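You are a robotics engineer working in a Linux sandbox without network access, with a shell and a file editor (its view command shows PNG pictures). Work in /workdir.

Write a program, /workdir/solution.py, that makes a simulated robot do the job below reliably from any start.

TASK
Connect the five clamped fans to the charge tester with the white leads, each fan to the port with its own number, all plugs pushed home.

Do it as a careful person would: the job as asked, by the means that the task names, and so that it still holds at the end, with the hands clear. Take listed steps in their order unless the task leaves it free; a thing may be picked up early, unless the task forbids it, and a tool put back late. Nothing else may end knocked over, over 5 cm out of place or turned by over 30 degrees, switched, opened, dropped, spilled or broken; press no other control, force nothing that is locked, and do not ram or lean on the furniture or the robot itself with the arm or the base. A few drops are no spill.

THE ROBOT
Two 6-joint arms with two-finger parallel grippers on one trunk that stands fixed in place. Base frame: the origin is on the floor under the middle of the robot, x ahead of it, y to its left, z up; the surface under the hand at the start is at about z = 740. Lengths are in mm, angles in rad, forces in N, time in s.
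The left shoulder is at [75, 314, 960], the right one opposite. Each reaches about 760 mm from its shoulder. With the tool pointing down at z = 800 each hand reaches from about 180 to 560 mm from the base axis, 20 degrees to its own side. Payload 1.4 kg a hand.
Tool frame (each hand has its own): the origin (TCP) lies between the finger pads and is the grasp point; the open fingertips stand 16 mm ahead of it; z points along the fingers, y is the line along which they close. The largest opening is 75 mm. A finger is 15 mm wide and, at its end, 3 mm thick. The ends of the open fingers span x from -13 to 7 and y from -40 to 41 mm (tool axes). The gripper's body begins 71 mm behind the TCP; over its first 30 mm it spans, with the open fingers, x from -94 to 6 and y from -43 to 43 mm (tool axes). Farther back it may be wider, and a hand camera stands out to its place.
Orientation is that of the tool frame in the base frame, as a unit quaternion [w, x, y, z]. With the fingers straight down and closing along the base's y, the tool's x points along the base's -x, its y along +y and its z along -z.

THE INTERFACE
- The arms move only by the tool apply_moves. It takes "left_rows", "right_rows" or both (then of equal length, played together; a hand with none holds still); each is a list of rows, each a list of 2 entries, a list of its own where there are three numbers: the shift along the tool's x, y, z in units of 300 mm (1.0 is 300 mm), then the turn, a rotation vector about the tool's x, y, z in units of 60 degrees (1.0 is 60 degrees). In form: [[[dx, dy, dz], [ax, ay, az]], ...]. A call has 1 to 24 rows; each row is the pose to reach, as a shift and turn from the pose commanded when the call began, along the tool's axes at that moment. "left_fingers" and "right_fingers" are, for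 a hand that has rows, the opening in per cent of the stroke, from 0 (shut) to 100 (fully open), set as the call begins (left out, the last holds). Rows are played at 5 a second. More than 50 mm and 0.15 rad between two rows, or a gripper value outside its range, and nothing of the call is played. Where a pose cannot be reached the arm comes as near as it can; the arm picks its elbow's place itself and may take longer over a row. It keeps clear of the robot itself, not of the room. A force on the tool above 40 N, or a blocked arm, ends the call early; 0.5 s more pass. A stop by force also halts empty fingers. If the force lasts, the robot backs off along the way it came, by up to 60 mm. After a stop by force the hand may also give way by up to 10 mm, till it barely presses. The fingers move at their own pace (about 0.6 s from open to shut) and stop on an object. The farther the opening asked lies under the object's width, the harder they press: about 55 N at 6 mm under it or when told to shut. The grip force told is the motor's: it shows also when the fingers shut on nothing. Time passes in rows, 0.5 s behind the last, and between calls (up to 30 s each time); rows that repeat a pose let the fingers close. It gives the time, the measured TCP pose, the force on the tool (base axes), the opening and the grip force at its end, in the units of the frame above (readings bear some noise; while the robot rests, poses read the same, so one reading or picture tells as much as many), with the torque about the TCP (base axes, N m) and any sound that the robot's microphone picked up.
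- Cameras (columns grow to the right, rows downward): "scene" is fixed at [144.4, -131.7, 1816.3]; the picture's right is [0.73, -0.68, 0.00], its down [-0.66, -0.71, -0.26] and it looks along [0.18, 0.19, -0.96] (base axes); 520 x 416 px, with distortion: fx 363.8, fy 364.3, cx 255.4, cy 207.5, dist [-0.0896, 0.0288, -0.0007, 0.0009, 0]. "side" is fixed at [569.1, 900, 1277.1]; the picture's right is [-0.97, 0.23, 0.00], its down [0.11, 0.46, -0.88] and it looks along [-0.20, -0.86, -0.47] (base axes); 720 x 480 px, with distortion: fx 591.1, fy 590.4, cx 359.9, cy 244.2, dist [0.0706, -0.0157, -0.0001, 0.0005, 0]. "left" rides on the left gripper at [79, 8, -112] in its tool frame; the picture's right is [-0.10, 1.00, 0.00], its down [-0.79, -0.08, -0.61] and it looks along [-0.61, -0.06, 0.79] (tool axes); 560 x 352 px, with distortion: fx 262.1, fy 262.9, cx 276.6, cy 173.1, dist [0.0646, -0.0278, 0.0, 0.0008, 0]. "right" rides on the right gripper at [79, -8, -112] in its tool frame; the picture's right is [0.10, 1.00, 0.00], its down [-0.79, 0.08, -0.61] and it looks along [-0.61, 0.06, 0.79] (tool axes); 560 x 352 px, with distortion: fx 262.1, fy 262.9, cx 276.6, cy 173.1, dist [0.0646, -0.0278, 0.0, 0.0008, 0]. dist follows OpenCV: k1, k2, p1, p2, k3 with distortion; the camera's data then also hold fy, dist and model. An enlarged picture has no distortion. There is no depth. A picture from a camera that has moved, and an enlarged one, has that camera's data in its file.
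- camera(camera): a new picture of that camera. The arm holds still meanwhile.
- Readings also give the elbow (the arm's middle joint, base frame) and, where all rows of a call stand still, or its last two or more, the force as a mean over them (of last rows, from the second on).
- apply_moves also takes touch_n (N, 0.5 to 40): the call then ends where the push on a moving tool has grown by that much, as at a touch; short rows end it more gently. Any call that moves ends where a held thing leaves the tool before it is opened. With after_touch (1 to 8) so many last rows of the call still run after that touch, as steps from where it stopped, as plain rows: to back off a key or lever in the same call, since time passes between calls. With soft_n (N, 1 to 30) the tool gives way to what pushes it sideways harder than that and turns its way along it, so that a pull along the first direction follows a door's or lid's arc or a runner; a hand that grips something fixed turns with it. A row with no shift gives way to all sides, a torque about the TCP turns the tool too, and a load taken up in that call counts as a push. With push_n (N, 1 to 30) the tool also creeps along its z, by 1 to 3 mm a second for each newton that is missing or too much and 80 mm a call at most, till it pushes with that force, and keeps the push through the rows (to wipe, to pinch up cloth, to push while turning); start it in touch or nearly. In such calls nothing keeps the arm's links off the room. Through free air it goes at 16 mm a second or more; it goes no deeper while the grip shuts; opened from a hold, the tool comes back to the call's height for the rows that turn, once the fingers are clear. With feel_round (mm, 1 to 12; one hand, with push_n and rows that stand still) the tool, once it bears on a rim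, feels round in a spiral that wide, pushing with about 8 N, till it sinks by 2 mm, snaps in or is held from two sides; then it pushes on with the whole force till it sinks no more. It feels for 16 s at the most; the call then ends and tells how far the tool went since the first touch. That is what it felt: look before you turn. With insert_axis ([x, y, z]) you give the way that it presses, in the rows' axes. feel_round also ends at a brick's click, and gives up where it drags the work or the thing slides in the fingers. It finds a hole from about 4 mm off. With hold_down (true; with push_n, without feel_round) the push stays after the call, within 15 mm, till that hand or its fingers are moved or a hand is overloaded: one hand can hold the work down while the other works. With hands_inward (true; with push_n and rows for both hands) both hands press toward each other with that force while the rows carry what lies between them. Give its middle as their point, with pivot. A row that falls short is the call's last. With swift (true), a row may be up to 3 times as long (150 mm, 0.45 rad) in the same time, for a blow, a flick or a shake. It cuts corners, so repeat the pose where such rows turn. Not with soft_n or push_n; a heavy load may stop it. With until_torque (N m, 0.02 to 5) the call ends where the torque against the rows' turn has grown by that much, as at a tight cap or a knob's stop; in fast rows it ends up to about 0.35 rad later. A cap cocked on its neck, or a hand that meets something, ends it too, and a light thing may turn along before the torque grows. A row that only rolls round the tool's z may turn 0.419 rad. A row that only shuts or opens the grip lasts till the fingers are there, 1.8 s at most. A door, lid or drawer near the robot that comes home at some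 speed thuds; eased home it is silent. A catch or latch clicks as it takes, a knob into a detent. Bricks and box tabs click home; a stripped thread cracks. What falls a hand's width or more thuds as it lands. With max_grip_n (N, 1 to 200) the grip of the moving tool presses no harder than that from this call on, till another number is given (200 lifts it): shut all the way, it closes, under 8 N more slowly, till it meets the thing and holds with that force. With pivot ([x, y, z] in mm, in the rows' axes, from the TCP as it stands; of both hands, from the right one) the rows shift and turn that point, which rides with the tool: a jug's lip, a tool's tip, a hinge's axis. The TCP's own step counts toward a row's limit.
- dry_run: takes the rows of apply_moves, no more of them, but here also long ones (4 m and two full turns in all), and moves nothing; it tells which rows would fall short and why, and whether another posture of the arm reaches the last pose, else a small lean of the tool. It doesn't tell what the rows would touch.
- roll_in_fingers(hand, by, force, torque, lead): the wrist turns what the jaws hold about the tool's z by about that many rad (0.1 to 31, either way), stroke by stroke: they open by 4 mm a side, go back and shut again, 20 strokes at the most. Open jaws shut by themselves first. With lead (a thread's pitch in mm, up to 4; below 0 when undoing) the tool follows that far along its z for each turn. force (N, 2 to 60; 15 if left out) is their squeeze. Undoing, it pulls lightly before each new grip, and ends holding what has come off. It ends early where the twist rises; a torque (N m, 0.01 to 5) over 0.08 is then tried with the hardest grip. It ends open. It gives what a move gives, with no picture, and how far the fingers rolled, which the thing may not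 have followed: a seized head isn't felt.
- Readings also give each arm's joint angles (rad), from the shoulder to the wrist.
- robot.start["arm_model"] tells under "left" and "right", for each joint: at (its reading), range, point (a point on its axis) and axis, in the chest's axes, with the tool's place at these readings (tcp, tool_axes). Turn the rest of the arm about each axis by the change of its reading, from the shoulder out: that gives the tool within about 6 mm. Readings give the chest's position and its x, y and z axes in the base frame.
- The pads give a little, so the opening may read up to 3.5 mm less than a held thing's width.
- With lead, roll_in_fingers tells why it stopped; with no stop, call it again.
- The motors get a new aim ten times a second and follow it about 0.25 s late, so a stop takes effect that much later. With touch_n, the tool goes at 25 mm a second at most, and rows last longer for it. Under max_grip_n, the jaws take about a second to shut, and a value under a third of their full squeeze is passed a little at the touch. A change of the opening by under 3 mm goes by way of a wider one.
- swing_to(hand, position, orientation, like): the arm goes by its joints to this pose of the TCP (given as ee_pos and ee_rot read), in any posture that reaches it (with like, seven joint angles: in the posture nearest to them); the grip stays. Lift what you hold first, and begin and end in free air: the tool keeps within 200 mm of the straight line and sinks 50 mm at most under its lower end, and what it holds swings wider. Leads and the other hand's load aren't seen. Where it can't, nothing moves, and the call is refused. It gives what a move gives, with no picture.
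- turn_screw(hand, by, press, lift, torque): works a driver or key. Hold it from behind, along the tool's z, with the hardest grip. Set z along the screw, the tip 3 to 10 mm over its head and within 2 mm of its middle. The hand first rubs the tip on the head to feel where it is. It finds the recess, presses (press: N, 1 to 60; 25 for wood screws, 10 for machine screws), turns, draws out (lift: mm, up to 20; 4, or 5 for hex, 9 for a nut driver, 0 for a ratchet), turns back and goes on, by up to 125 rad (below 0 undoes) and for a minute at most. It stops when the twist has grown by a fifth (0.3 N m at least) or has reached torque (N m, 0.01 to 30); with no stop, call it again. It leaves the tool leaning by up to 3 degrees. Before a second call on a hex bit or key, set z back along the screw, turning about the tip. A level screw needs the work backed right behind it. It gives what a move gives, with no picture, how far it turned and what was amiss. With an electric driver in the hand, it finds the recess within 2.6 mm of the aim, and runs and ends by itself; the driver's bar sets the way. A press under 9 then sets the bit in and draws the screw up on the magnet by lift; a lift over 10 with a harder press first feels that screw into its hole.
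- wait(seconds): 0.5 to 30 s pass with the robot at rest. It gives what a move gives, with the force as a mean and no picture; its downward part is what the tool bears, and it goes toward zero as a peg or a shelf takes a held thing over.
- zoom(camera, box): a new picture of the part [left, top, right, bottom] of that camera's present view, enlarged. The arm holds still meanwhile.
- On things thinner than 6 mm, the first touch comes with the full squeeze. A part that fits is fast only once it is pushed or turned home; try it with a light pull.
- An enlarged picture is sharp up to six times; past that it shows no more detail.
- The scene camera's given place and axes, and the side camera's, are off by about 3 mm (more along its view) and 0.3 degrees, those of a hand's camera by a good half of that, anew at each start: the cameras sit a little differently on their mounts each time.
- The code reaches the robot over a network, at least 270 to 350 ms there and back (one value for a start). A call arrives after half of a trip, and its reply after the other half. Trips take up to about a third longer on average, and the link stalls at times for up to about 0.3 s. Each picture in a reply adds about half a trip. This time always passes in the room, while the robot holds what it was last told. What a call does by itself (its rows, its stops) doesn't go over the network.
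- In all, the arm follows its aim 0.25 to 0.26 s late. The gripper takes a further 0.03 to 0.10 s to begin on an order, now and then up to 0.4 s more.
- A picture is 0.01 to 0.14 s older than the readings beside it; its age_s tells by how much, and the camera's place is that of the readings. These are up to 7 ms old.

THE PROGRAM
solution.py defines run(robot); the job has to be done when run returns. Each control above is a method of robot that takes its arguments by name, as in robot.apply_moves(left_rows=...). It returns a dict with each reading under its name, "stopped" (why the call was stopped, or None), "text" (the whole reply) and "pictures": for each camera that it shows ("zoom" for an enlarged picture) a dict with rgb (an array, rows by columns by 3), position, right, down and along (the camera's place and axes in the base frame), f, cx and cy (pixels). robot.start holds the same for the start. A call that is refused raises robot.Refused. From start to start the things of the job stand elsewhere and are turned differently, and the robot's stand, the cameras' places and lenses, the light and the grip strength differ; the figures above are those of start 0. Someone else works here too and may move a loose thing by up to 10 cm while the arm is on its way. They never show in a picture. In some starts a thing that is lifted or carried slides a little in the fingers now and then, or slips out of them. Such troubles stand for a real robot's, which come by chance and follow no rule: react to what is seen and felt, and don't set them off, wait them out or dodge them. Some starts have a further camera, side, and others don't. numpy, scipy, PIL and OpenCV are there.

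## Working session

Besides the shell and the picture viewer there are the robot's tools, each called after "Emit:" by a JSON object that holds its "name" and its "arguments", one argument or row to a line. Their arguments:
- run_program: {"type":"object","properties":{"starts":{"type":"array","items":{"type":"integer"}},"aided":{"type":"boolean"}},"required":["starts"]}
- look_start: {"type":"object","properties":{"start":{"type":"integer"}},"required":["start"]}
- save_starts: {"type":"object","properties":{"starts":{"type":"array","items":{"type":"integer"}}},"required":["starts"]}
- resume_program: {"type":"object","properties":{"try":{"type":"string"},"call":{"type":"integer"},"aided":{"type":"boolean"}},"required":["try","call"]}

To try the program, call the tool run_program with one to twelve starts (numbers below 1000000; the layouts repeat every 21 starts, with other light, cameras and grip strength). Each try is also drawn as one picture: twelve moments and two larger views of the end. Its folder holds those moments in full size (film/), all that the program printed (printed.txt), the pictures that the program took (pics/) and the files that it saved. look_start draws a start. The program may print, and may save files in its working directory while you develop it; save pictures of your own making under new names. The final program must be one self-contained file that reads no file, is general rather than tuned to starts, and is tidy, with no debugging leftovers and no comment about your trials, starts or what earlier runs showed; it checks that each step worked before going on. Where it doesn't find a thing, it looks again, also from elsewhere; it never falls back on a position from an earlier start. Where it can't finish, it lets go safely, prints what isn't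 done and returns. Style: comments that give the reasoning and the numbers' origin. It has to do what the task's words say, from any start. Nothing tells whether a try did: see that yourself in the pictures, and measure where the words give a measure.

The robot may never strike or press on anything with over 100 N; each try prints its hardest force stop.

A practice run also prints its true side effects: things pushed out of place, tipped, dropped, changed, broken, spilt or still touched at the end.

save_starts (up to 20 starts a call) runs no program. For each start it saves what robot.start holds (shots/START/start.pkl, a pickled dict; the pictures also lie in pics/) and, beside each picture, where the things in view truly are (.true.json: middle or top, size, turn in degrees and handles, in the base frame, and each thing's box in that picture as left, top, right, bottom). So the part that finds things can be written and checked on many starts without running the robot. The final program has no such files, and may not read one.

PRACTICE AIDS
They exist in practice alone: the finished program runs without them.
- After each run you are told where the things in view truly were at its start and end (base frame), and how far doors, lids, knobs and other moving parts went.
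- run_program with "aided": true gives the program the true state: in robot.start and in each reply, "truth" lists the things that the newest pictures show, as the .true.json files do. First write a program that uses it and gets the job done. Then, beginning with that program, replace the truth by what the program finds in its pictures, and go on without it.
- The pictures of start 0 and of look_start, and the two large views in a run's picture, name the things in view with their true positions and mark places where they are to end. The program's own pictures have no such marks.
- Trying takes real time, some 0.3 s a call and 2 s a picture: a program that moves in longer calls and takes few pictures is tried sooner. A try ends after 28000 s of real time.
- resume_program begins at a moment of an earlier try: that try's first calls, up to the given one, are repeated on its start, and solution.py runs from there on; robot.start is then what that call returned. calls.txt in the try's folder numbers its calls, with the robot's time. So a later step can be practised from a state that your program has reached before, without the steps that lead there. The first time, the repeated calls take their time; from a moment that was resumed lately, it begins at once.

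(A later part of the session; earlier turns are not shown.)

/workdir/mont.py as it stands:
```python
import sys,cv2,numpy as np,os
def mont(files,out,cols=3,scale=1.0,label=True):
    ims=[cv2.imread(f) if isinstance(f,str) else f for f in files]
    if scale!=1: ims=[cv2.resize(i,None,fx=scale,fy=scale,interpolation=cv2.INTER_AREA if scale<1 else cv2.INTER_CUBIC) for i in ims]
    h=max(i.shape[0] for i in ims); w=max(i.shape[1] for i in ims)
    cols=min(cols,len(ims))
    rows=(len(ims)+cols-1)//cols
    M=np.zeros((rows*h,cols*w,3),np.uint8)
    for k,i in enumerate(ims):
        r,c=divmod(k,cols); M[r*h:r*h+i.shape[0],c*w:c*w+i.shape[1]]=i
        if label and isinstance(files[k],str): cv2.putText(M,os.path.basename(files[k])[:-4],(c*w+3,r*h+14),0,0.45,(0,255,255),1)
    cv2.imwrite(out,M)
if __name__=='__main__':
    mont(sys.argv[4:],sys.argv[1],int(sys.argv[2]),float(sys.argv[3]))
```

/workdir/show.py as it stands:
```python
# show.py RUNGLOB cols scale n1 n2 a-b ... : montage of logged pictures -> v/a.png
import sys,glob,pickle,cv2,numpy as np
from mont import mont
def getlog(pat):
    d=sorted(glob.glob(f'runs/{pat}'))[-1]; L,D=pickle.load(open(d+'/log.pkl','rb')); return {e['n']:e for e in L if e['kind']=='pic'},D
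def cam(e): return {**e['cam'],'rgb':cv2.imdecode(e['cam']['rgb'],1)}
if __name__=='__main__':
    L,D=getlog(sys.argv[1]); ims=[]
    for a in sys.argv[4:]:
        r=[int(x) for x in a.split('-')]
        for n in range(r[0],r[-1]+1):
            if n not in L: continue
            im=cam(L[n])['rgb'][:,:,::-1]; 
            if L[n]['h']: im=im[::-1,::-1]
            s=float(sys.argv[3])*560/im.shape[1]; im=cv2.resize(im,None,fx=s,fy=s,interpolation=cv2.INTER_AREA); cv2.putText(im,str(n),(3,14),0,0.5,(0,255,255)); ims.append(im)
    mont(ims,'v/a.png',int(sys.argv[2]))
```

```bash
cd /workdir && cat src/b_plug.py; cat lg.sh; sh lg.sh 027_start44 290 500 '.' 170 | head -120
```

```text
class Shape:
    def __init__(self, name, length, width, thick, radius, nose, nose_width, nose_thick, tail, tail_radius):
        self.name, self.length, self.width, self.thick, self.nose = name, length, width, thick, nose
        self.tip = np.array([length / 2 + nose, 0, 0])
        self.end = np.array([-length / 2 - tail, 0, 0])
        signs = corners(np.array([[-1.0] * 3, [1.0] * 3]))
        ball = (signs[1:] + 1) / norm(signs[1:] + 1, axis=1)[:, None]
        self.body = (signs[:, None] * (np.array([length, width, thick]) / 2 - radius + radius * ball)).reshape(-1, 3)
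        self.metal = np.array([[length / 2 + x, y * (nose_width / 2 - t), z * (nose_thick / 2 - t)]
                               for x, t in ((0, 0), (nose - 2.5, 0), (nose, 0.8)) for y in (-1, 1) for z in (-1, 1)])
        ring = np.linspace(0, 2 * np.pi, 12, endpoint=False)
        self.sleeve = np.array([[-length / 2 - x, r * np.cos(a), r * np.sin(a)]
                                for x, r in ((0, tail_radius), (tail, 2.3)) for a in ring])
        self.parts = [self.body, self.sleeve, self.metal]
        self.points = np.vstack(self.parts)

    def outline(self, view, C):
        pixels = [view.project(apply(C, P)).astype(np.float32) for P in self.parts]
        rows = []
        for k, part in enumerate(self.parts):
            hull = cv2.convexHull(pixels[k], returnPoints=False).ravel()
            P, px = part[hull], pixels[k][hull]
            D = np.roll(P, -1, 0) - P
            marks = np.r_[0, np.cumsum(norm(np.roll(px, -1, 0) - px, axis=1))]
            at = np.arange(0, marks[-1], max(1.2, 0.5 * view.f[0] / max(C[2, 3], 50)))
            i = np.searchsorted(marks, at, 'right') - 1
            Q = P[i] + D[i] * ((at - marks[i]) / (marks[i + 1] - marks[i]))[:, None]
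            keep = Q[:, 0] > self.end[0] + 0.5
            for j in {0, 1, 2} - {k}:
                keep &= outside(pixels[j], view.project(apply(C, Q))) > 1.5
            along = D[i] / norm(D[i], axis=1)[:, None]
            rows.append(np.c_[Q, along, 0.1 * (part.mean(0) - Q), np.ones(len(Q)), np.full(len(Q), k)][keep])
        return np.vstack(rows)


WIDE = Shape('wide', 24.2, 16.2, 9.2, 2.1, 8.8, 12.2, 4.5, 9, 3.35)
SMALL = Shape('small', 22.3, 12.6, 8.2, 2.1, 6.6, 8.5, 2.8, 9, 3.2)


class Plug:
    def __init__(self, shape, P, score=1.0):
        self.shape, self.P, self.score, self.clutter = shape, P, score, 0
        self.middle = P[:3, 3]
        self.lowest = apply(P, shape.points)[:, 2].min()
        self.ends = self.middle, apply(P, [0, 42 if shape is SMALL else -42, 0])

    def __repr__(self):  #DEV
        return '%s(%.1f %.1f %.1f|h%.0f p%.0f r%.0f|%.2f)' % (self.shape.name, *self.middle, heading_of(self.P), *np.degrees([np.arcsin(self.P[2, 0]), np.arctan(self.P[2, 1] / self.P[2, 2])]), self.score)  #DEV


def lying(heading, dip=0, roll=0):
    return Rotation.from_euler('ZYX', [heading, dip, roll], degrees=True).as_matrix()


def fit_plug(view, plug, sigma, span):
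    shape, P, info = plug.shape, plug.P, np.diag(np.asarray(sigma, float) ** -2)
    reach, reaches = min(span * view.scale(plug.middle), 90), [3, 3]
    while reach > 3.5:
        reaches.insert(-2, reach)
        reach /= 1.5
    for reach in reaches:
        whole = shape.outline(view, inv(view.T) @ P)
        X = apply(inv(view.T) @ P, whole[:, :3])
        model = whole[~view.hidden(X) & view.inside(view.project(X), 3)]
        if (model[:, 10] == 0).sum() < 12:
            return Plug(shape, P, 0.0)
        seen, n, ok = find_edges(view, inv(view.T) @ P, model, reach)
        for _ in range(4):
            C = inv(view.T) @ P
            r, G, w = edge_errors(view, apply(C, model[:, :3]), seen, n, ok, reach)
            G = G @ C[:3, :3]
            w = w * np.array([1, .5, .2])[model[:, 10].astype(int)]
            J = np.c_[G, np.cross(model[:, :3], G)]
            P = P @ from_step(np.linalg.solve(J.T @ (J * w[:, None]) + info, J.T @ (w * r) + info @ to_step(inv(P) @ plug.P)))
    good = ok & (np.abs(r) < np.clip(0.3 * view.scale(P[:3, 3]), 0.7, 1.3))
    found = Plug(shape, P, good[model[:, 10] < 2].sum() / max((model[:, 10] < 2).sum(), 0.4 * (whole[:, 10] < 2).sum()))
    found.fitted = model, r, ok, good, P  #DEV
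    return found


def whiteness(view, window):
    rgb = cv2.GaussianBlur(view.rgb.astype(np.float32), (0, 0), 0.7)
    low, green = rgb.min(2), rgb[..., 1] > 1.25 * rgb[..., 0]
    above = low - (np.median(low[green]) if green.mean() > 0.02 else 35)
    peak = np.maximum(ndi.maximum_filter(above, int(window) | 1), 70)
    return np.clip(above / (0.7 * peak), 0, 1) * (rgb[..., 1] < 1.4 * rgb[..., 0])


def thick_spots(view):
    white = (whiteness(view, 21) > 0.5).astype(np.uint8)
    v, u = np.nonzero(white)
    if not len(u):
        return []
    P = view.on_level(np.c_[u, v], TABLE + 5)
    white[v, u] = ~out_of_sight(view.T[:3, 3], P) & (P[:, 0] < 420) & (norm(P - view.T[:3, 3], axis=1) < 520)
    fine = cv2.resize(white * 255, None, fx=2, fy=2) > 127
    radius = (cv2.distanceTransform(fine.astype(np.uint8), cv2.DIST_L2, 5) - 0.5) / 2
    radius = radius.reshape(view.h, 2, view.w, 2).max((1, 3))[v, u] / view.scale(P)
    spots = []
    while radius.max() > 3.6:
        k = np.argmax(radius)
        if radius[k] < 13 and not view.hidden(apply(inv(view.T), P[k:k + 1]))[0]:
            spots.append(P[k])
        radius[np.hypot(u - u[k], v - v[k]) < max(20, 2 * radius[k]) * view.scale(P[k])] = 0
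    return spots


POSTURES = [(shape, heading, dip, roll) for shape in (SMALL, WIDE) for heading in range(-180, 180, 15)
            for dip in (0, 22, 50) for roll in (0, 45, 90, -45)]


def identify(view, near, shapes=(SMALL, WIDE)):
    scale, centre = view.scale(near), view.pixel(near)
    grid = centre + scale * (np.stack(np.meshgrid(np.arange(80), np.arange(80)), -1) - 39.5)
    white = sample(cv2.GaussianBlur(whiteness(view, 25 * scale), (0, 0), 0.4 * scale), grid) * 2 - 1
    X = apply(inv(view.T), view.on_level(grid.reshape(-1, 2), near[2]))
    white *= view.inside(grid) & ~view.hidden(X).reshape(80, 80)
    windows = np.lib.stride_tricks.sliding_window_view(white, (56, 56)).reshape(625, -1).T
    plugs, masks = [], np.zeros((len(POSTURES), 112, 112), np.uint8)
    for mask, (shape, *angles) in zip(masks, POSTURES):
        R = lying(*angles)
        middle = view.on_level(centre, TABLE - (shape.points @ R[2]).min())[0]
        plugs.append(Plug(shape, pose(middle, R)))
        for part, value in ((shape.metal, 2), (shape.sleeve, 1), (shape.body, 1)):
            uv = (view.pixel(apply(plugs[-1].P, part)) - centre) / scale * 2 + 55
            cv2.fillConvexPoly(mask, cv2.convexHull(np.int32(uv * 16)), value, shift=4)
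    masks = masks[:, ::2, ::2].reshape(len(plugs), -1)
    match = np.float32(masks == 1) @ windows + np.float32(masks == 2) @ (0.6 * np.maximum(windows, -0.1))
    odd = np.array([(dip > 0) + (dip > 30) + 2 * (roll != 0) for _, _, dip, roll in POSTURES])
    rank = (match.max(1) - 3 * odd) * [posture[0] in shapes for posture in POSTURES]
    tried, found = [], []
    for k in np.argsort(-rank)[:80]:
        shape, heading, dip, roll = POSTURES[k]
        if rank[k] < max(60, 0.75 * rank.max()) or len(tried) == 12:
            break
        if any((s, d, r) == (shape, dip, roll) and abs((h - heading + 180) % 360 - 180) <= 30 for s, h, d, r in tried):
            continue
        tried.append(POSTURES[k])
        down, right = divmod(np.argmax(match[k]), 25)
        middle = view.on_level(centre + scale * np.array([right - 12, down - 12]), plugs[k].middle[2])[0]
        plug = fit_plug(view, Plug(shape, pose(middle, plugs[k].P[:3, :3])), [2, 2, 2, .05, .05, .1], 3)
        gap = plug.lowest - TABLE
        tail = view.pixel(apply(plug.P, shape.end + np.arange(-5, 7)[:, None] * [1, 0, 0]))
        cable = sample(white, ((tail - centre) / scale + 39.5)[None]).mean()
        beyond = outside(view.pixel(apply(plug.P, shape.points)), grid.reshape(-1, 2)) / scale
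        plug.clutter = (white.ravel()[(beyond > 1.5) & (beyond < 6)] > 0).sum()
        doubt = (0.015 * odd[k] + 0.03 * max(0, -gap - 6) + 0.01 * np.clip(gap - 6, 0, 25)
                 + 0.2 * max(0, 0.7 - cable) + max(0, plug.clutter - 40) / 500)
        found.append((plug.score - doubt + 0.5 * (rank[k] / rank.max() - 1), plug))
    dev_found(view, found)  #DEV
    merit, plug = max(found, key=lambda f: f[0], default=(0, None))
    return plug if merit > 0.55 else None
# lg.sh RUN t0 t1 [grep pattern]
awk -v a=$2 -v b=$3 '$1+0>=a && $1+0<=b' runs/$1/log.txt | grep -v "TEXT \['stops so far: [0-9]*'\]" | grep -E "${4:-.}" | sed -E 's/ +/ /g; s/\[ /[/g; s/ \]/]/g' | cut -c1-${5:-130}
 290.7 go r [158.6 -70.1 27.2] err [-1.2 -0.7 -0.2] [0.2 0.3 0.3] F [-6.9 -0.7 2.5] w 11.20 
 290.7 push 3 [3.7 -0.6 -0.3]
 292.6 go r [159.4 -70.1 27.2] err [-0.6 -1.8 0.5] [0. 0. -0.1] F [-10. -2.8 1.9] w 11.20 
 292.6 push 6 [5.2 -1.9 0.5]
 295.9 go r [160.8 -70.1 27.2] err [-0.6 -2.1 0.3] [-0.5 0.1 -0.3] F [-9.3 -2. 1.8] w 11.20 
 295.9 push 9 [6.5 -2.3 0.3]
 300.0 TEXT ['heard: snap']
 300.0 go r [162.1 -70.1 27.2] err [1.1 -0.5 0.3] [-0.3 -0.2 -0.2] F [-9.4 -1.1 3.] w 11.20 
 300.0 push 13 [9.6 -0.7 0.4]
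 301.6 go r [163.2 -70.6 27.5] err [-0.6 -0.3 -0.2] [-0.1 0.2 -0.] F [-3.7 0.7 1.2] w 11.20 
 306.0 go r [164. -74.6 87.5] err [-0.3 -0.3 0.2] [-0.1 0.2 -0.] F [-0.2 -1.7 -1.7] w 28.20 
 306.0 === port_end 4
 309.7 go r [91.3 -19. 96.4] err [0.9 2.6 -0.5] [0.2 -0.5 0.] F [3.8 1.3 0.6] w 30.20 
 309.7 PIC 55
 309.7 learn right 47 179 0 [0.4 0.6 -0.] [-0.3 0.2 -0.1] chi 5.52
 309.7 learn+ right 177 177 0 [-0.2 -1.8 0.] [0.7 -0.3 -0.1] chi 24.02
 309.7 PIC 56
 309.7 identify 0.95 wide(80.8 -105.0 -25.2|h25 p-18 r-89|0.98) 0.79 wide(80.6 -106.3 -26.8|h34 p3 r38|0.82) 0.55 wide(78.2 -105.4 -22.2|h26 p-15 r38|0.64)
 309.7 PIC 57
 309.7 identify 0.29 small(59.7 -209.3 -25.9|h16 p-23 r45|0.51) 0.25 small(55.1 -216.3 -28.6|h-147 p1 r-45|0.28) 0.08 small(62.0 -210.3 -25.6|h-117 p-24 r-44|0.14)
 309.7 scan [101. -19. -35.5] [wide(134.6 251.0 -31.3|h19 p-0 r1|0.98), small(150.1 211.5 -31.6|h20 p-0 r0|1.00), wide(80.8 -105.0 -25.2|h25 p-18 r-89|0.98)]
 317.0 go r [91.8 -99.9 58.1] err [-1.6 -3.7 -9.8] [-0.3 0.9 -0.3] F [1.7 1. -0.3] w 30.20 
 317.0 PIC 58
 317.0 learn right 116 127 0 [0.1 -0.8 0.7] [-0. -0.1 -0.1] chi 3.15
 317.0 PIC 59
 317.0 identify 0.32 wide(272.6 -238.7 -22.3|h123 p-29 r-87|0.56) 0.30 wide(268.2 -236.6 -18.9|h105 p-50 r19|0.51) 0.29 wide(281.3 -242.4 -28.9|h126 p-23 r24|0.54)
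 317.0 PIC 60
 317.0 identify 0.30 wide(248.4 -219.1 -21.7|h137 p-23 r43|0.57) 0.20 wide(227.1 -207.3 -15.8|h133 p-49 r-87|0.54) 0.19 wide(245.1 -217.0 -21.9|h136 p-26 r-82|0.57)
 317.0 PIC 61
 317.0 identify 0.17 wide(156.9 -176.7 -15.1|h163 p-51 r84|0.51) -0.06 small(175.1 -182.5 -20.3|h160 p-45 r60|0.42) -0.14 small(184.1 -186.6 -26.0|h148 p-22 r-1|0.28)
 317.0 PIC 62
 317.0 identify 0.22 small(80.3 -104.1 -31.0|h-154 p0 r0|0.33) 0.18 small(77.8 -106.2 -20.9|h-159 p-50 r-6|0.34) 0.17 small(79.4 -104.8 -28.2|h-154 p-22 r-2|0.30)
 317.0 PIC 63
 317.0 identify 0.32 wide(220.3 -202.6 -15.7|h136 p-51 r-87|0.54) 0.28 wide(222.4 -203.2 -17.2|h136 p-49 r49|0.53) 0.26 wide(228.4 -205.7 -22.0|h142 p-31 r-80|0.56)
 317.0 PIC 64
 317.0 identify 0.26 wide(159.8 -177.1 -22.6|h163 p-28 r83|0.59) 0.26 wide(151.3 -174.8 -16.6|h164 p-51 r-84|0.63) 0.15 wide(163.5 -178.4 -27.5|h-18 p5 r-82|0.54)
 317.0 PIC 65
 317.0 identify 0.36 wide(138.9 -170.8 -18.8|h-15 p-24 r89|0.65) 0.33 wide(137.1 -170.3 -12.8|h165 p-50 r-90|0.64) 0.20 small(140.0 -171.2 -17.7|h165 p-48 r79|0.59)
 317.0 PIC 66
 317.0 identify 0.47 wide(123.6 -167.2 -27.2|h-13 p1 r87|0.65) 0.47 wide(123.7 -167.2 -27.2|h167 p-1 r-87|0.67) 0.44 wide(124.3 -167.2 -24.3|h-14 p-18 r88|0.69)
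 317.0 PIC 67
 317.0 identify 0.52 wide(247.8 -257.0 -26.5|h-39 p0 r-77|0.72) 0.37 small(244.6 -253.9 -28.0|h134 p-23 r66|0.62) 0.37 small(234.5 -247.6 -21.2|h122 p-49 r62|0.53)
 317.0 PIC 68
 317.0 identify 0.49 small(90.6 -160.4 -20.7|h178 p-47 r-83|0.74) 0.46 small(101.0 -162.1 -24.4|h173 p-23 r-88|0.67) 0.41 small(103.0 -162.7 -28.2|h172 p-3 r-90|0.62)
 317.0 PIC 69
 317.0 identify 0.30 small(234.5 -247.6 -21.2|h120 p-52 r71|0.53) 0.29 small(243.5 -252.7 -29.1|h136 p-4 r80|0.59) 0.28 small(243.7 -253.1 -28.6|h-44 p4 r-80|0.57)
 317.0 PIC 70
 317.0 identify 0.44 wide(53.5 -157.4 -22.8|h175 p-23 r-87|0.49) 0.34 wide(52.5 -156.9 -16.3|h178 p-49 r-86|0.49) 0.33 small(51.5 -159.7 -31.3|h174 p-0 r0|0.42)
 317.0 PIC 71
 317.0 identify 0.48 small(81.6 -159.9 -31.0|h-6 p3 r87|0.63) 0.30 small(59.5 -157.6 -25.5|h-7 p-23 r88|0.47) 0.29 wide(58.0 -157.4 -16.0|h179 p-49 r-84|0.42)
 317.0 PIC 72
 317.0 identify 0.32 small(217.9 -233.2 -19.3|h110 p-50 r52|0.44) 0.20 small(219.0 -231.7 -26.9|h125 p-25 r89|0.46) -0.00 wide(202.6 -215.5 -17.8|h92 p-52 r49|0.28)
 317.0 PIC 73
 317.0 identify 0.04 wide(177.9 -182.2 -15.0|h158 p-51 r-82|0.50) -0.08 wide(177.2 -184.5 -18.4|h157 p-50 r6|0.27) -0.11 wide(177.1 -183.7 -15.1|h157 p-48 r50|0.28)
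 317.0 PIC 74
 317.0 identify 0.43 small(44.1 -133.2 -30.4|h-157 p2 r-88|0.46) 0.19 wide(43.5 -133.9 -28.0|h-155 p0 r-89|0.30) 0.17 small(44.6 -131.8 -25.8|h24 p-22 r88|0.48)
 317.0 scan [80.8 -105. -25.2] []
 317.0 PIC 75
 317.0 identify 0.21 small(80.8 -103.2 -31.6|h-156 p0 r1|0.34) 0.17 small(77.7 -105.8 -21.1|h-160 p-50 r-6|0.34) 0.16 small(79.6 -104.2 -28.7|h-154 p-22 r-2|0.31)
 317.0 TROUBLE the wide plug is not where it was seen 
 317.0 PIC 76
 342.6 go r [90.5 -102.8 48.2] err [0.1 0. -0.1] [-0. 0.1 0.1] F [0.6 0.9 -1.] w 30.20 
 346.7 go r [90.4 -102.9 108.] err [7.3 1.9 -1.5] [0.5 -1.6 -0.] F [-4.5 -1.7 -1.3] w 34.20 
 350.0 go r [8. -70. 130.] err [1.9 2.5 -0.6] [0.2 -0.4 0.1] F [3.3 0.3 0.4] w 74.80 
 350.0 PIC 77
 350.0 learn right 328 344 0 [-0. -0.5 -0.1] [0.2 -0. -0.1] chi 2.50
 350.0 examine 4 True False
 350.0 PIC 78
 350.0 seat small(168.9 -69.8 16.1|h0 p-1 r0|1.00) [0.3 0.2 0.]
 350.0 gapes 1.30 0.61
 350.0 === port_end 4
 354.4 go r [91.3 -19. 96.4] err [2.1 1.6 7.9] [0.6 -1.2 0.3] F [3.3 1.9 0.8] w 29.80 
 354.4 PIC 79
 354.4 learn right 165 166 0 [-0.3 -1.2 -0.3] [0.5 -0.2 -0.1] chi 14.33
 354.4 PIC 80
 354.4 identify 0.95 wide(80.7 -104.9 -25.4|h25 p-18 r-89|0.98) 0.78 wide(80.6 -106.2 -27.3|h33 p3 r40|0.81) 0.74 small(80.0 -103.9 -22.5|h32 p-1 r-50|0.77)
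 354.4 scan [101. -19. -35.5] [wide(134.5 251.0 -31.3|h19 p0 r0|1.00), small(150.0 211.4 -31.6|h19 p-0 r0|0.98), wide(80.7 -104.9 -25.4|h25 p-18 r-89|0.98)]
 360.4 go r [91.7 -99.8 58.1] err [1. -1.7 -6.3] [-0. 0.4 -0.4] F [1.9 0.9 0.4] w 29.80 
 360.4 PIC 81
 360.4 learn right 118 125 0 [-0.7 -0.6 0.2] [-0. -0.2 0.] chi 4.44
 360.4 PIC 82
 360.4 identify 0.29 wide(255.1 -234.1 -22.8|h128 p-26 r40|0.60) 0.27 wide(271.4 -250.4 -22.7|h120 p-25 r90|0.54) 0.26 wide(247.6 -230.7 -17.0|h116 p-45 r84|0.52)
 360.4 PIC 83
 360.4 identify 0.30 wide(236.8 -221.6 -16.4|h118 p-49 r84|0.53) 0.27 wide(243.4 -223.9 -22.8|h133 p-24 r44|0.59) 0.19 wide(233.4 -218.7 -16.1|h121 p-48 r41|0.52)
 360.4 PIC 84
 360.4 identify 0.12 wide(207.2 -200.2 -22.1|h148 p-23 r-80|0.63) 0.10 wide(202.2 -198.7 -14.7|h143 p-44 r-85|0.56) -0.03 wide(197.3 -195.0 -27.9|h-14 p-2 r-46|0.36)
 360.4 PIC 85
 360.4 identify 0.03 wide(184.6 -189.3 -21.0|h155 p-26 r-80|0.54) -0.06 wide(175.7 -185.9 -15.0|h154 p-51 r-84|0.44) -0.09 wide(189.1 -193.2 -26.3|h156 p-22 r2|0.31)
 360.4 PIC 86
 360.4 identify 0.23 small(80.5 -104.0 -31.6|h-154 p1 r-0|0.35) 0.20 wide(77.4 -105.2 -16.3|h-159 p-52 r86|0.43) 0.19 small(79.4 -104.9 -29.2|h-153 p3 r-45|0.34)
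 360.4 PIC 87
 360.4 identify 0.27 wide(229.4 -213.3 -21.9|h139 p-23 r50|0.57) 0.26 wide(218.1 -207.8 -15.8|h132 p-48 r-89|0.54) 0.26 wide(220.6 -209.1 -16.0|h130 p-46 r48|0.54)
 360.4 PIC 88
 360.4 identify 0.25 wide(156.2 -178.6 -23.3|h163 p-27 r84|0.61) 0.20 wide(153.6 -177.8 -16.5|h163 p-49 r85|0.54) 0.18 wide(158.6 -179.5 -28.6|h164 p-5 r83|0.57)
 360.4 PIC 89
 360.4 identify 0.34 wide(139.3 -173.4 -22.6|h164 p-30 r88|0.61) 0.33 wide(137.8 -172.8 -12.2|h165 p-51 r-89|0.64) 0.33 wide(140.4 -173.6 -21.3|h-15 p-22 r-90|0.62)
 360.4 PIC 90
 360.4 identify 0.38 wide(245.7 -260.1 -27.4|h-41 p2 r-82|0.54) 0.38 wide(247.5 -261.5 -27.8|h139 p-2 r82|0.55) 0.36 small(230.4 -249.0 -21.7|h118 p-51 r69|0.56)
 360.4 PIC 91
 360.4 identify 0.48 wide(124.1 -169.5 -27.5|h-15 p2 r87|0.66) 0.47 wide(124.2 -169.5 -27.6|h165 p-1 r-87|0.68) 0.35 small(118.1 -167.4 -18.8|h168 p-45 r88|0.62)
 360.4 PIC 92
 360.4 identify 0.36 small(228.7 -247.7 -21.0|h117 p-51 r69|0.56) 0.33 small(237.6 -253.1 -28.9|h135 p-2 r79|0.60) 0.32 small(235.4 -252.6 -24.6|h132 p-23 r80|0.51)
 360.4 PIC 93
 360.4 identify 0.31 wide(260.6 -238.1 -22.5|h123 p-29 r-89|0.54) 0.28 wide(256.6 -235.7 -19.5|h108 p-50 r26|0.49) 0.25 wide(249.5 -228.1 -22.6|h131 p-25 r42|0.61)
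 360.4 PIC 94
 360.4 identify 0.48 small(103.0 -164.3 -24.7|h171 p-23 r-89|0.69) 0.46 small(101.3 -163.7 -18.9|h174 p-49 r-83|0.71) 0.45 small(102.9 -164.6 -28.8|h-11 p4 r-90|0.65)
 360.4 PIC 95
 360.4 identify 0.43 small(79.9 -161.3 -29.7|h-7 p3 r85|0.57) 0.37 small(83.9 -161.6 -26.8|h-10 p-20 r84|0.57) 0.30 wide(77.2 -161.7 -27.7|h-5 p-0 r86|0.44)
 360.4 PIC 96
 360.4 identify 0.33 small(214.2 -234.8 -19.9|h110 p-50 r50|0.44) 0.22 small(218.3 -236.5 -26.9|h124 p-26 r-90|0.44) 0.16 small(215.8 -233.3 -27.1|h124 p-22 r49|0.40)
 360.4 PIC 97
 360.4 identify 0.30 wide(78.6 -104.3 -19.1|h-161 p-56 r84|0.51) 0.18 small(81.0 -103.6 -28.6|h-154 p-22 r-1|0.33) 0.16 small(82.1 -103.1 -31.2|h-157 p0 r-0|0.37)
 360.4 PIC 98
 360.4 identify 0.38 wide(61.3 -159.9 -26.8|h174 p1 r-86|0.43) 0.37 small(59.6 -159.4 -29.5|h174 p0 r-86|0.41) 0.36 small(60.0 -159.3 -25.2|h176 p-23 r-88|0.41)
 360.4 PIC 99
 360.4 identify 0.27 small(47.2 -132.7 -29.8|h-154 p1 r-89|0.30) 0.15 small(46.7 -132.8 -25.8|h-154 p-22 r88|0.25) 0.10 wide(47.1 -132.8 -22.6|h-152 p-22 r-88|0.25)
 360.4 scan [80.7 -104.9 -25.4] []
 360.4 PIC 100
 360.4 identify 0.26 small(80.3 -104.1 -32.1|h-154 p0 r0|0.39) 0.20 small(79.1 -105.1 -29.0|h-153 p2 r-45|0.38) 0.19 small(77.4 -106.5 -21.0|h-159 p-50 r-5|0.35)
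 360.4 TROUBLE the wide plug is not where it was seen 
```

```bash
cd /workdir && python3 show.py 027_start44 3 0.9 55 56 58 75 76 62; echo
```

```text
(no output)
```

View /workdir/v/a.png

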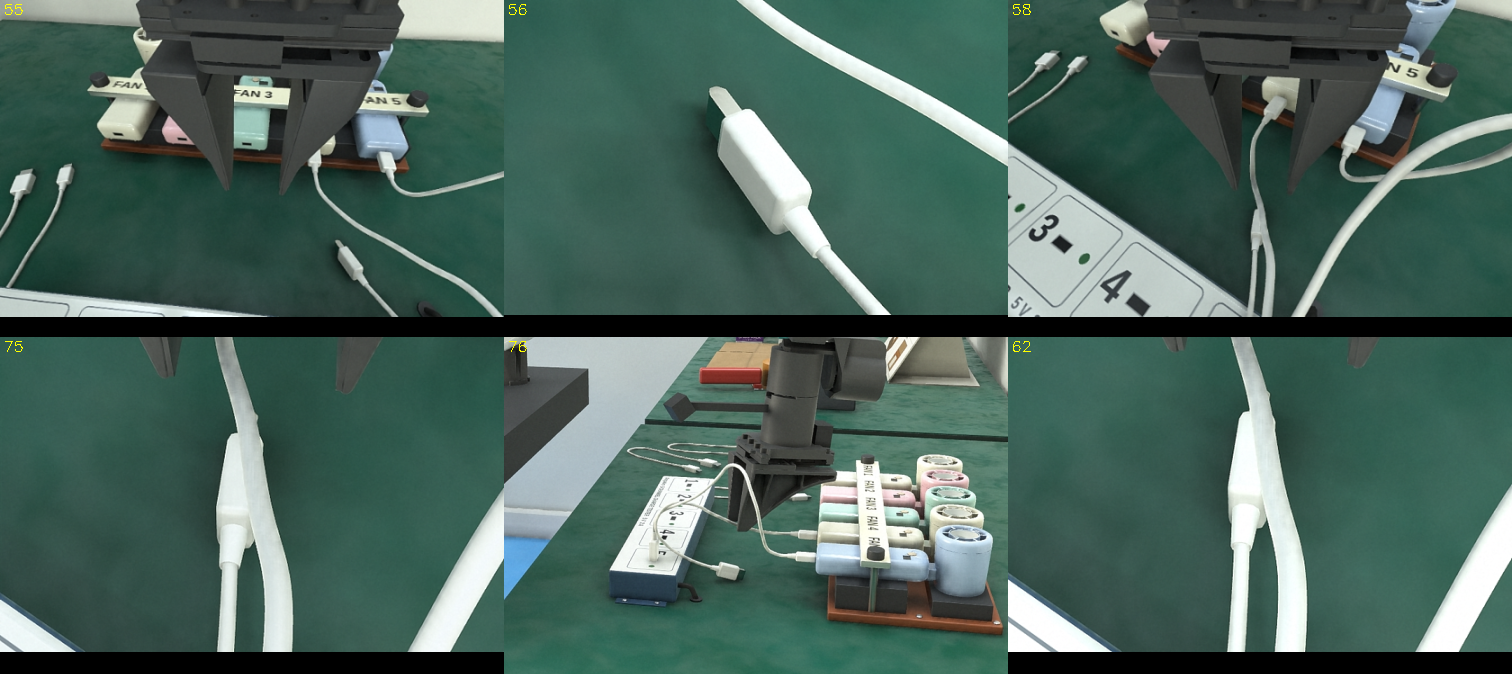

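```bash
cd /workdir && grep -E "===|TROUBLE|NOTE|SNAG| take | scan " runs/027_start44/log.txt | sed -E 's/ +/ /g' | cut -c1-210 | head -90; cat tag.py; python3 tag.py 027_start44 trouble
```

```text
 6.4 === fan_end 5
 31.5 scan [ 105. -115.] [wide(165.7 -300.1 -31.0|h-15 p-0 r-0|1.00), small(155.1 -340.9 -31.5|h-16 p-0 r-0|1.00), wide(95.9 -128.3 -31.6|h-29 p-0 r1|0.95), small(76.3 -165.8 -31.8|h-30 p-0 r-0|1.00)]
 36.2 scan (100, -190) [wide(166.7 -301.0 -31.7|h-16 p-0 r-1|0.96), wide(95.9 -127.8 -31.4|h-30 p0 r-0|0.95), small(155.9 -341.8 -31.6|h-16 p0 r0|1.00), small(76.0 -165.1 -32.1|h-29 p-0 r1|0.96)]
 41.6 scan [ 76. -165.1 -32.1] [wide(95.7 -128.0 -30.1|h-30 p0 r0|1.00), small(75.8 -165.4 -31.5|h-30 p-0 r-0|1.00)]
 41.6 take small(75.8 -165.2 -30.4|h-30 p-1 r-1|1.00) (False, np.float64(33.1345668456424), 1, 28.6, 0)
 51.6 take small(75.8 -165.2 -30.4|h-30 p-1 r-1|1.00) (False, np.float64(33.1345668456424), 1, 28.6, 0)
 99.3 === port_end 5
 103.2 scan [ 96.6 -128.7 -31.1] [wide(166.6 -301.6 -31.1|h-15 p0 r0|1.00), small(156.1 -342.7 -31.5|h-15 p0 r-0|1.00), wide(96.7 -130.6 -31.3|h-22 p-0 r0|1.00)]
 111.2 scan [ 96.7 -130.6 -31.3] [wide(165.9 -300.6 -30.9|h-16 p-0 r-0|1.00), wide(96.5 -130.1 -31.4|h-21 p-0 r0|0.99), small(155.1 -341.3 -31.1|h-15 p0 r-1|1.00)]
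 111.2 take wide(96.5 -129.9 -30.3|h-21 p0 r0|1.00) (False, 28, 1, 32.2, 0)
 124.8 take wide(98.3 -132.3 -30.3|h-5 p-3 r1|0.79) (False, 28, 1, 32.2, 0)
 207.7 === fan_end 4
 212.5 scan [105. -45.] [wide(134.4 250.8 -31.2|h19 p0 r0|1.00), small(150.0 211.4 -31.6|h19 p0 r0|1.00)]
 218.2 scan (100, -190) [wide(165.9 -301.4 -31.6|h-16 p-0 r-1|0.96), small(154.9 -341.9 -31.4|h-16 p0 r0|0.98)]
 228.0 scan [ 154.9 -341.9 -31.4] [wide(169.9 -297.5 -30.6|h-16 p0 r0|1.00), small(159.2 -338.6 -30.6|h-16 p0 r-1|1.00)]
 228.0 take small(159.0 -338.3 -29.5|h-16 p-1 r-1|1.00) (False, np.float64(33.17282721749386), 1, 28.6, 0)
 236.5 take small(155.9 -340.6 -30.2|h-16 p-0 r-0|1.00) (False, np.float64(33.17282721749386), 1, 28.6, 0)
 306.0 === port_end 4
 309.7 scan [101. -19. -35.5] [wide(134.6 251.0 -31.3|h19 p-0 r1|0.98), small(150.1 211.5 -31.6|h20 p-0 r0|1.00), wide(80.8 -105.0 -25.2|h25 p-18 r-89|0.98)]
 317.0 scan [ 80.8 -105. -25.2] []
 317.0 TROUBLE the wide plug is not where it was seen 
 350.0 === port_end 4
 354.4 scan [101. -19. -35.5] [wide(134.5 251.0 -31.3|h19 p0 r0|1.00), small(150.0 211.4 -31.6|h19 p-0 r0|0.98), wide(80.7 -104.9 -25.4|h25 p-18 r-89|0.98)]
 360.4 scan [ 80.7 -104.9 -25.4] []
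 360.4 TROUBLE the wide plug is not where it was seen 
 395.2 === lay_again 4
 481.1 === port_end 4
 484.8 scan [111. -5. -35.5] [wide(134.6 251.1 -31.2|h20 p0 r0|1.00), wide(86.0 -100.5 -24.7|h24 p-16 r-90|1.00), small(150.1 211.4 -31.5|h20 p-0 r-0|1.00)]
 492.0 scan [ 86. -100.5 -24.7] [small(233.4 -256.6 -29.2|h-48 p1 r-77|0.62), wide(87.4 -99.5 -28.1|h23 p-7 r89|0.71)]
 492.0 TROUBLE the wide plug is not where it was seen 
 522.2 === port_end 4
 526.2 scan [111. -5. -35.5] [wide(134.1 250.5 -30.9|h20 p0 r1|1.00), wide(86.3 -100.7 -25.1|h24 p-16 r-89|1.00), small(150.2 211.6 -31.8|h20 p-0 r-0|1.00)]
 533.1 scan [ 86.3 -100.7 -25.1] [wide(87.2 -99.0 -28.0|h23 p-6 r89|0.69)]
 533.1 TROUBLE the wide plug is not where it was seen 
 563.3 === lay_again 4
 669.1 === port_end 4
 672.9 scan [ 95. -31. -35.5] [wide(134.7 251.1 -31.2|h20 p0 r1|1.00), small(150.4 211.8 -31.8|h20 p0 r0|1.00), wide(76.1 -97.6 -22.6|h30 p-20 r-85|1.00)]
 683.7 scan [ 76.1 -97.6 -22.6] [wide(246.5 -240.0 -23.1|h135 p-24 r47|0.82), wide(75.9 -96.4 -23.1|h30 p-18 r-85|1.00)]
 683.7 take wide(75.8 -96.3 -23.2|h30 p-18 r-85|1.00) (False, 28, 1, 23.2, 0)
 708.5 TROUBLE the wide plug is no longer under the hand 
 719.9 === port_end 4
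 724.0 scan [ 95. -31. -35.5] [wide(134.6 250.9 -31.2|h19 p0 r0|0.97), small(150.3 211.7 -31.8|h20 p0 r0|1.00), wide(75.9 -97.3 -22.6|h30 p-19 r-86|1.00)]
 735.3 scan [ 75.9 -97.3 -22.6] [wide(75.5 -96.3 -23.8|h30 p-17 r-86|1.00)]
 735.3 take wide(75.3 -96.3 -23.8|h30 p-18 r-86|1.00) (False, 28, 1, 32.2, 0)
 757.4 TROUBLE the wide plug is no longer under the hand 
 768.7 === lay_again 4
 855.5 === port_end 4
 859.2 scan [115. -23. -35.5] [wide(134.6 251.4 -31.5|h19 p0 r0|0.97), wide(82.5 -100.0 -25.3|h27 p-16 r-90|1.00), small(150.2 211.8 -31.8|h20 p0 r0|1.00)]
 865.9 scan [ 82.5 -100. -25.3] [wide(248.6 -250.9 -23.7|h128 p-25 r44|0.83)]
 865.9 TROUBLE the wide plug is not where it was seen 
 895.8 === port_end 4
 899.9 scan [115. -23. -35.5] [wide(134.0 250.6 -31.0|h20 p1 r0|1.00), small(149.9 211.7 -31.9|h20 p0 r0|1.00), wide(82.7 -100.2 -25.4|h27 p-16 r-90|1.00)]
 906.6 scan [ 82.7 -100.2 -25.4] [wide(246.9 -245.4 -22.7|h135 p-23 r41|0.80)]
 906.6 TROUBLE the wide plug is not where it was seen 
 935.1 === lay_again 4
1018.6 === port_end 4
1042.3 scan [101. -19. -35.5] [wide(134.6 250.9 -31.2|h19 p0 r0|1.00), small(150.4 211.7 -31.7|h19 p-0 r0|1.00), wide(78.8 -95.1 -23.3|h31 p-18 r-90|1.00)]
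1048.7 scan [ 78.8 -95.1 -23.3] [wide(79.0 -93.7 -25.7|h31 p-11 r-90|0.99)]
1048.7 take wide(78.9 -93.8 -25.3|h31 p-12 r-90|1.00) (False, 28, 1, 32.2, 0)
1070.5 TROUBLE the wide plug is no longer under the hand 
1081.9 === port_end 4
1086.0 scan [101. -19. -35.5] [wide(134.6 251.0 -31.4|h19 p0 r0|0.98), small(149.9 211.2 -31.4|h19 p0 r0|1.00), wide(78.9 -95.1 -23.3|h31 p-17 r-90|1.00)]
1093.2 scan [ 78.9 -95.1 -23.3] [wide(79.0 -93.9 -25.4|h31 p-11 r-90|1.00)]
1093.2 take wide(78.9 -93.9 -25.2|h31 p-11 r-90|1.00) (False, 28, 1, 32.2, 0)
1113.7 TROUBLE the wide plug is no longer under the hand 
1125.3 === lay_again 4
1244.7 === fan_end 3
1274.5 scan [105. 25.] [wide(135.2 250.8 -31.2|h20 p0 r0|1.00), wide(83.5 -99.8 -23.3|h26 p-17 r-90|1.00), small(149.5 210.3 -29.8|h20 p-0 r-0|1.00)]
1282.8 scan (100, 190) [wide(134.2 249.8 -31.0|h20 p0 r-1|1.00), small(74.3 425.0 -31.5|h-1 p0 r1|1.00), small(149.8 210.4 -31.3|h20 p-0 r-0|1.00)]
1288.3 scan [149.5 210.3 -29.8] []
1288.3 take small(149.4 210.0 -29.9|h20 p-0 r1|1.00) (False, np.float64(45.5465515155035), 1, 32.6, -18)
1296.4 take small(148.7 209.8 -31.5|h21 p-0 r1|1.00) (False, np.float64(45.5465515155035), 1, 32.6, -18)
1361.9 === port_end 3
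1365.4 scan [101. 51. -35.5] [wide(104.8 64.6 -26.6|h20 p-22 r1|1.00), wide(83.3 -100.1 -23.6|h26 p-17 r-90|1.00)]
1371.1 scan [104.8 64.6 -26.6] [small(90.8 -99.4 -28.1|h-38 p-20 r-3|0.73), wide(104.2 64.8 -25.8|h21 p-21 r2|1.00)]
1371.1 take wide(105.2 65.3 -26.3|h21 p-19 r0|1.00) (False, 28, 1, 32.2, 0)
1379.7 take wide(104.6 64.8 -26.6|h21 p-19 r0|1.00) (False, 28, 1, 32.2, 0)
1463.4 === fan_end 2
1468.0 scan [105. 95.] [wide(86.3 -105.5 -30.5|h43 p0 r-3|1.00)]
1472.0 scan (100, 190) [small(74.2 423.5 -31.3|h-1 p-0 r1|1.00), wide(65.8 420.5 -24.3|h152 p-26 r42|0.69)]
1477.9 scan [ 74.2 423.5 -31.3] [wide(71.1 465.5 -31.7|h-2 p0 r1|1.00), small(70.6 423.0 -31.0|h-2 p-0 r1|1.00)]
1477.9 take small(70.3 423.6 -30.7|h-2 p-2 r1|1.00) (False, np.float64(32.428481310383184), 1, 28.6, 0)
1495.8 take small(72.4 426.2 -32.1|h-1 p-1 r1|1.00) (False, np.float64(32.428481310383184), 1, 28.6, 0)
1569.1 === port_end 2
1572.4 scan [101. 121. -35.5] [wide(109.4 116.1 -30.5|h11 p-0 r1|0.97), wide(84.8 -103.6 -28.4|h36 p-7 r-8|0.98)]
1577.7 scan [109.4 116.1 -30.5] [wide(107.5 116.3 -25.7|h8 p-20 r-2|1.00)]
1577.7 take wide(107.8 116.6 -25.4|h9 p-18 r-0|1.00) (False, 28, 1, 32.2, 0)
1585.5 take wide(107.1 115.4 -27.3|h9 p-18 r0|1.00) (False, 28, 1, 32.2, 0)
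1655.2 === fan_end 1
1659.9 scan [105. 165.] [wide(86.2 -107.7 -31.8|h42 p1 r-2|1.00)]
# tag.py TAG cols width RUN... : montage of pictures logged with that tag
from show import *
ims=[]
for r in sys.argv[4:]:
    L,D=getlog(r)
    for e in L.values():
        if e['tag'] in sys.argv[1].split(','):
            im=cam(e)['rgb'][:,:,::-1]
            if e['h']: im=im[::-1,::-1]
            s=int(sys.argv[3])/im.shape[1]; im=cv2.resize(im,None,fx=s,fy=s,interpolation=cv2.INTER_AREA); cv2.putText(im,r.split('start')[-1]+':'+str(e['n']),(3,14),0,0.5,(0,255,255)); ims.append(im)
mont(ims,'v/a.png',int(sys.argv[2]))Traceback (most recent call last):
  File "/workdir/tag.py", line 11, in <module>
    mont(ims,'v/a.png',int(sys.argv[2]))
                       ~~~^^^^^^^^^^^^^
ValueError: invalid literal for int() with base 10: 'trouble'
```

```bash
cd /workdir && python3 tag.py trouble 3 520 027_start44; ls runs/027_start44/film | head -30
```

```text
00_0s.png
01_49s.png
02_105s.png
03_166s.png
04_267s.png
05_417s.png
06_644s.png
07_796s.png
08_982s.png
09_1209s.png
10_1493s.png
11_1772s.png
```

View /workdir/v/a.png

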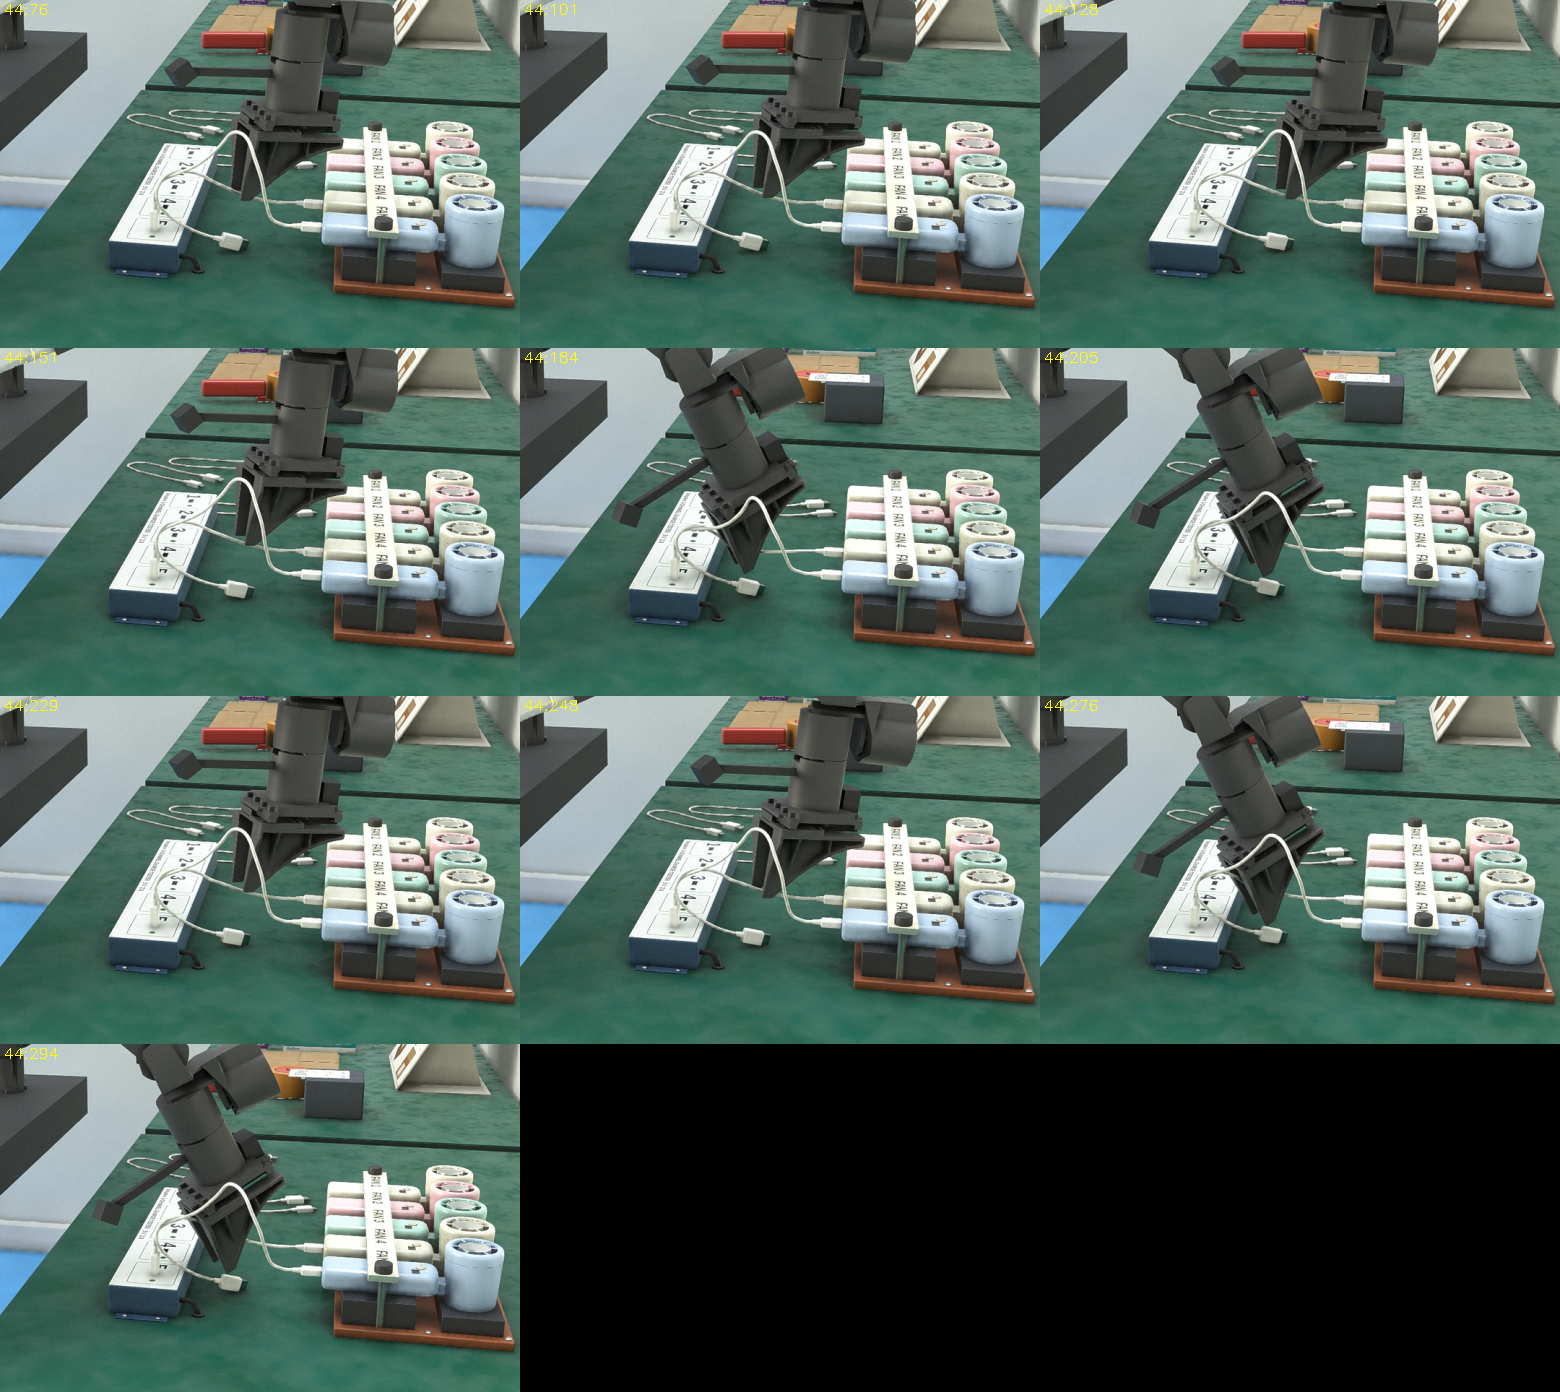

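```bash
cd /workdir && cat mont.py | head -30; python3 - <<'E'
import cv2,glob
from mont import mont
fs=sorted(glob.glob('runs/027_start44/film/*.png'))
ims=[cv2.imread(f) for f in fs]
print([i.shape for i in ims])
mont([ims[k] for k in (3,4,5,6,7,8,9)],'v/a.png',2)
E
```

```text
import sys,cv2,numpy as np,os
def mont(files,out,cols=3,scale=1.0,label=True):
    ims=[cv2.imread(f) if isinstance(f,str) else f for f in files]
    if scale!=1: ims=[cv2.resize(i,None,fx=scale,fy=scale,interpolation=cv2.INTER_AREA if scale<1 else cv2.INTER_CUBIC) for i in ims]
    h=max(i.shape[0] for i in ims); w=max(i.shape[1] for i in ims)
    cols=min(cols,len(ims))
    rows=(len(ims)+cols-1)//cols
    M=np.zeros((rows*h,cols*w,3),np.uint8)
    for k,i in enumerate(ims):
        r,c=divmod(k,cols); M[r*h:r*h+i.shape[0],c*w:c*w+i.shape[1]]=i
        if label and isinstance(files[k],str): cv2.putText(M,os.path.basename(files[k])[:-4],(c*w+3,r*h+14),0,0.45,(0,255,255),1)
    cv2.imwrite(out,M)
if __name__=='__main__':
    mont(sys.argv[4:],sys.argv[1],int(sys.argv[2]),float(sys.argv[3]))
[(400, 640, 3), (400, 640, 3), (400, 640, 3), (400, 640, 3), (400, 640, 3), (400, 640, 3), (400, 640, 3), (400, 640, 3), (400, 640, 3), (400, 640, 3), (400, 640, 3), (400, 640, 3)]
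```

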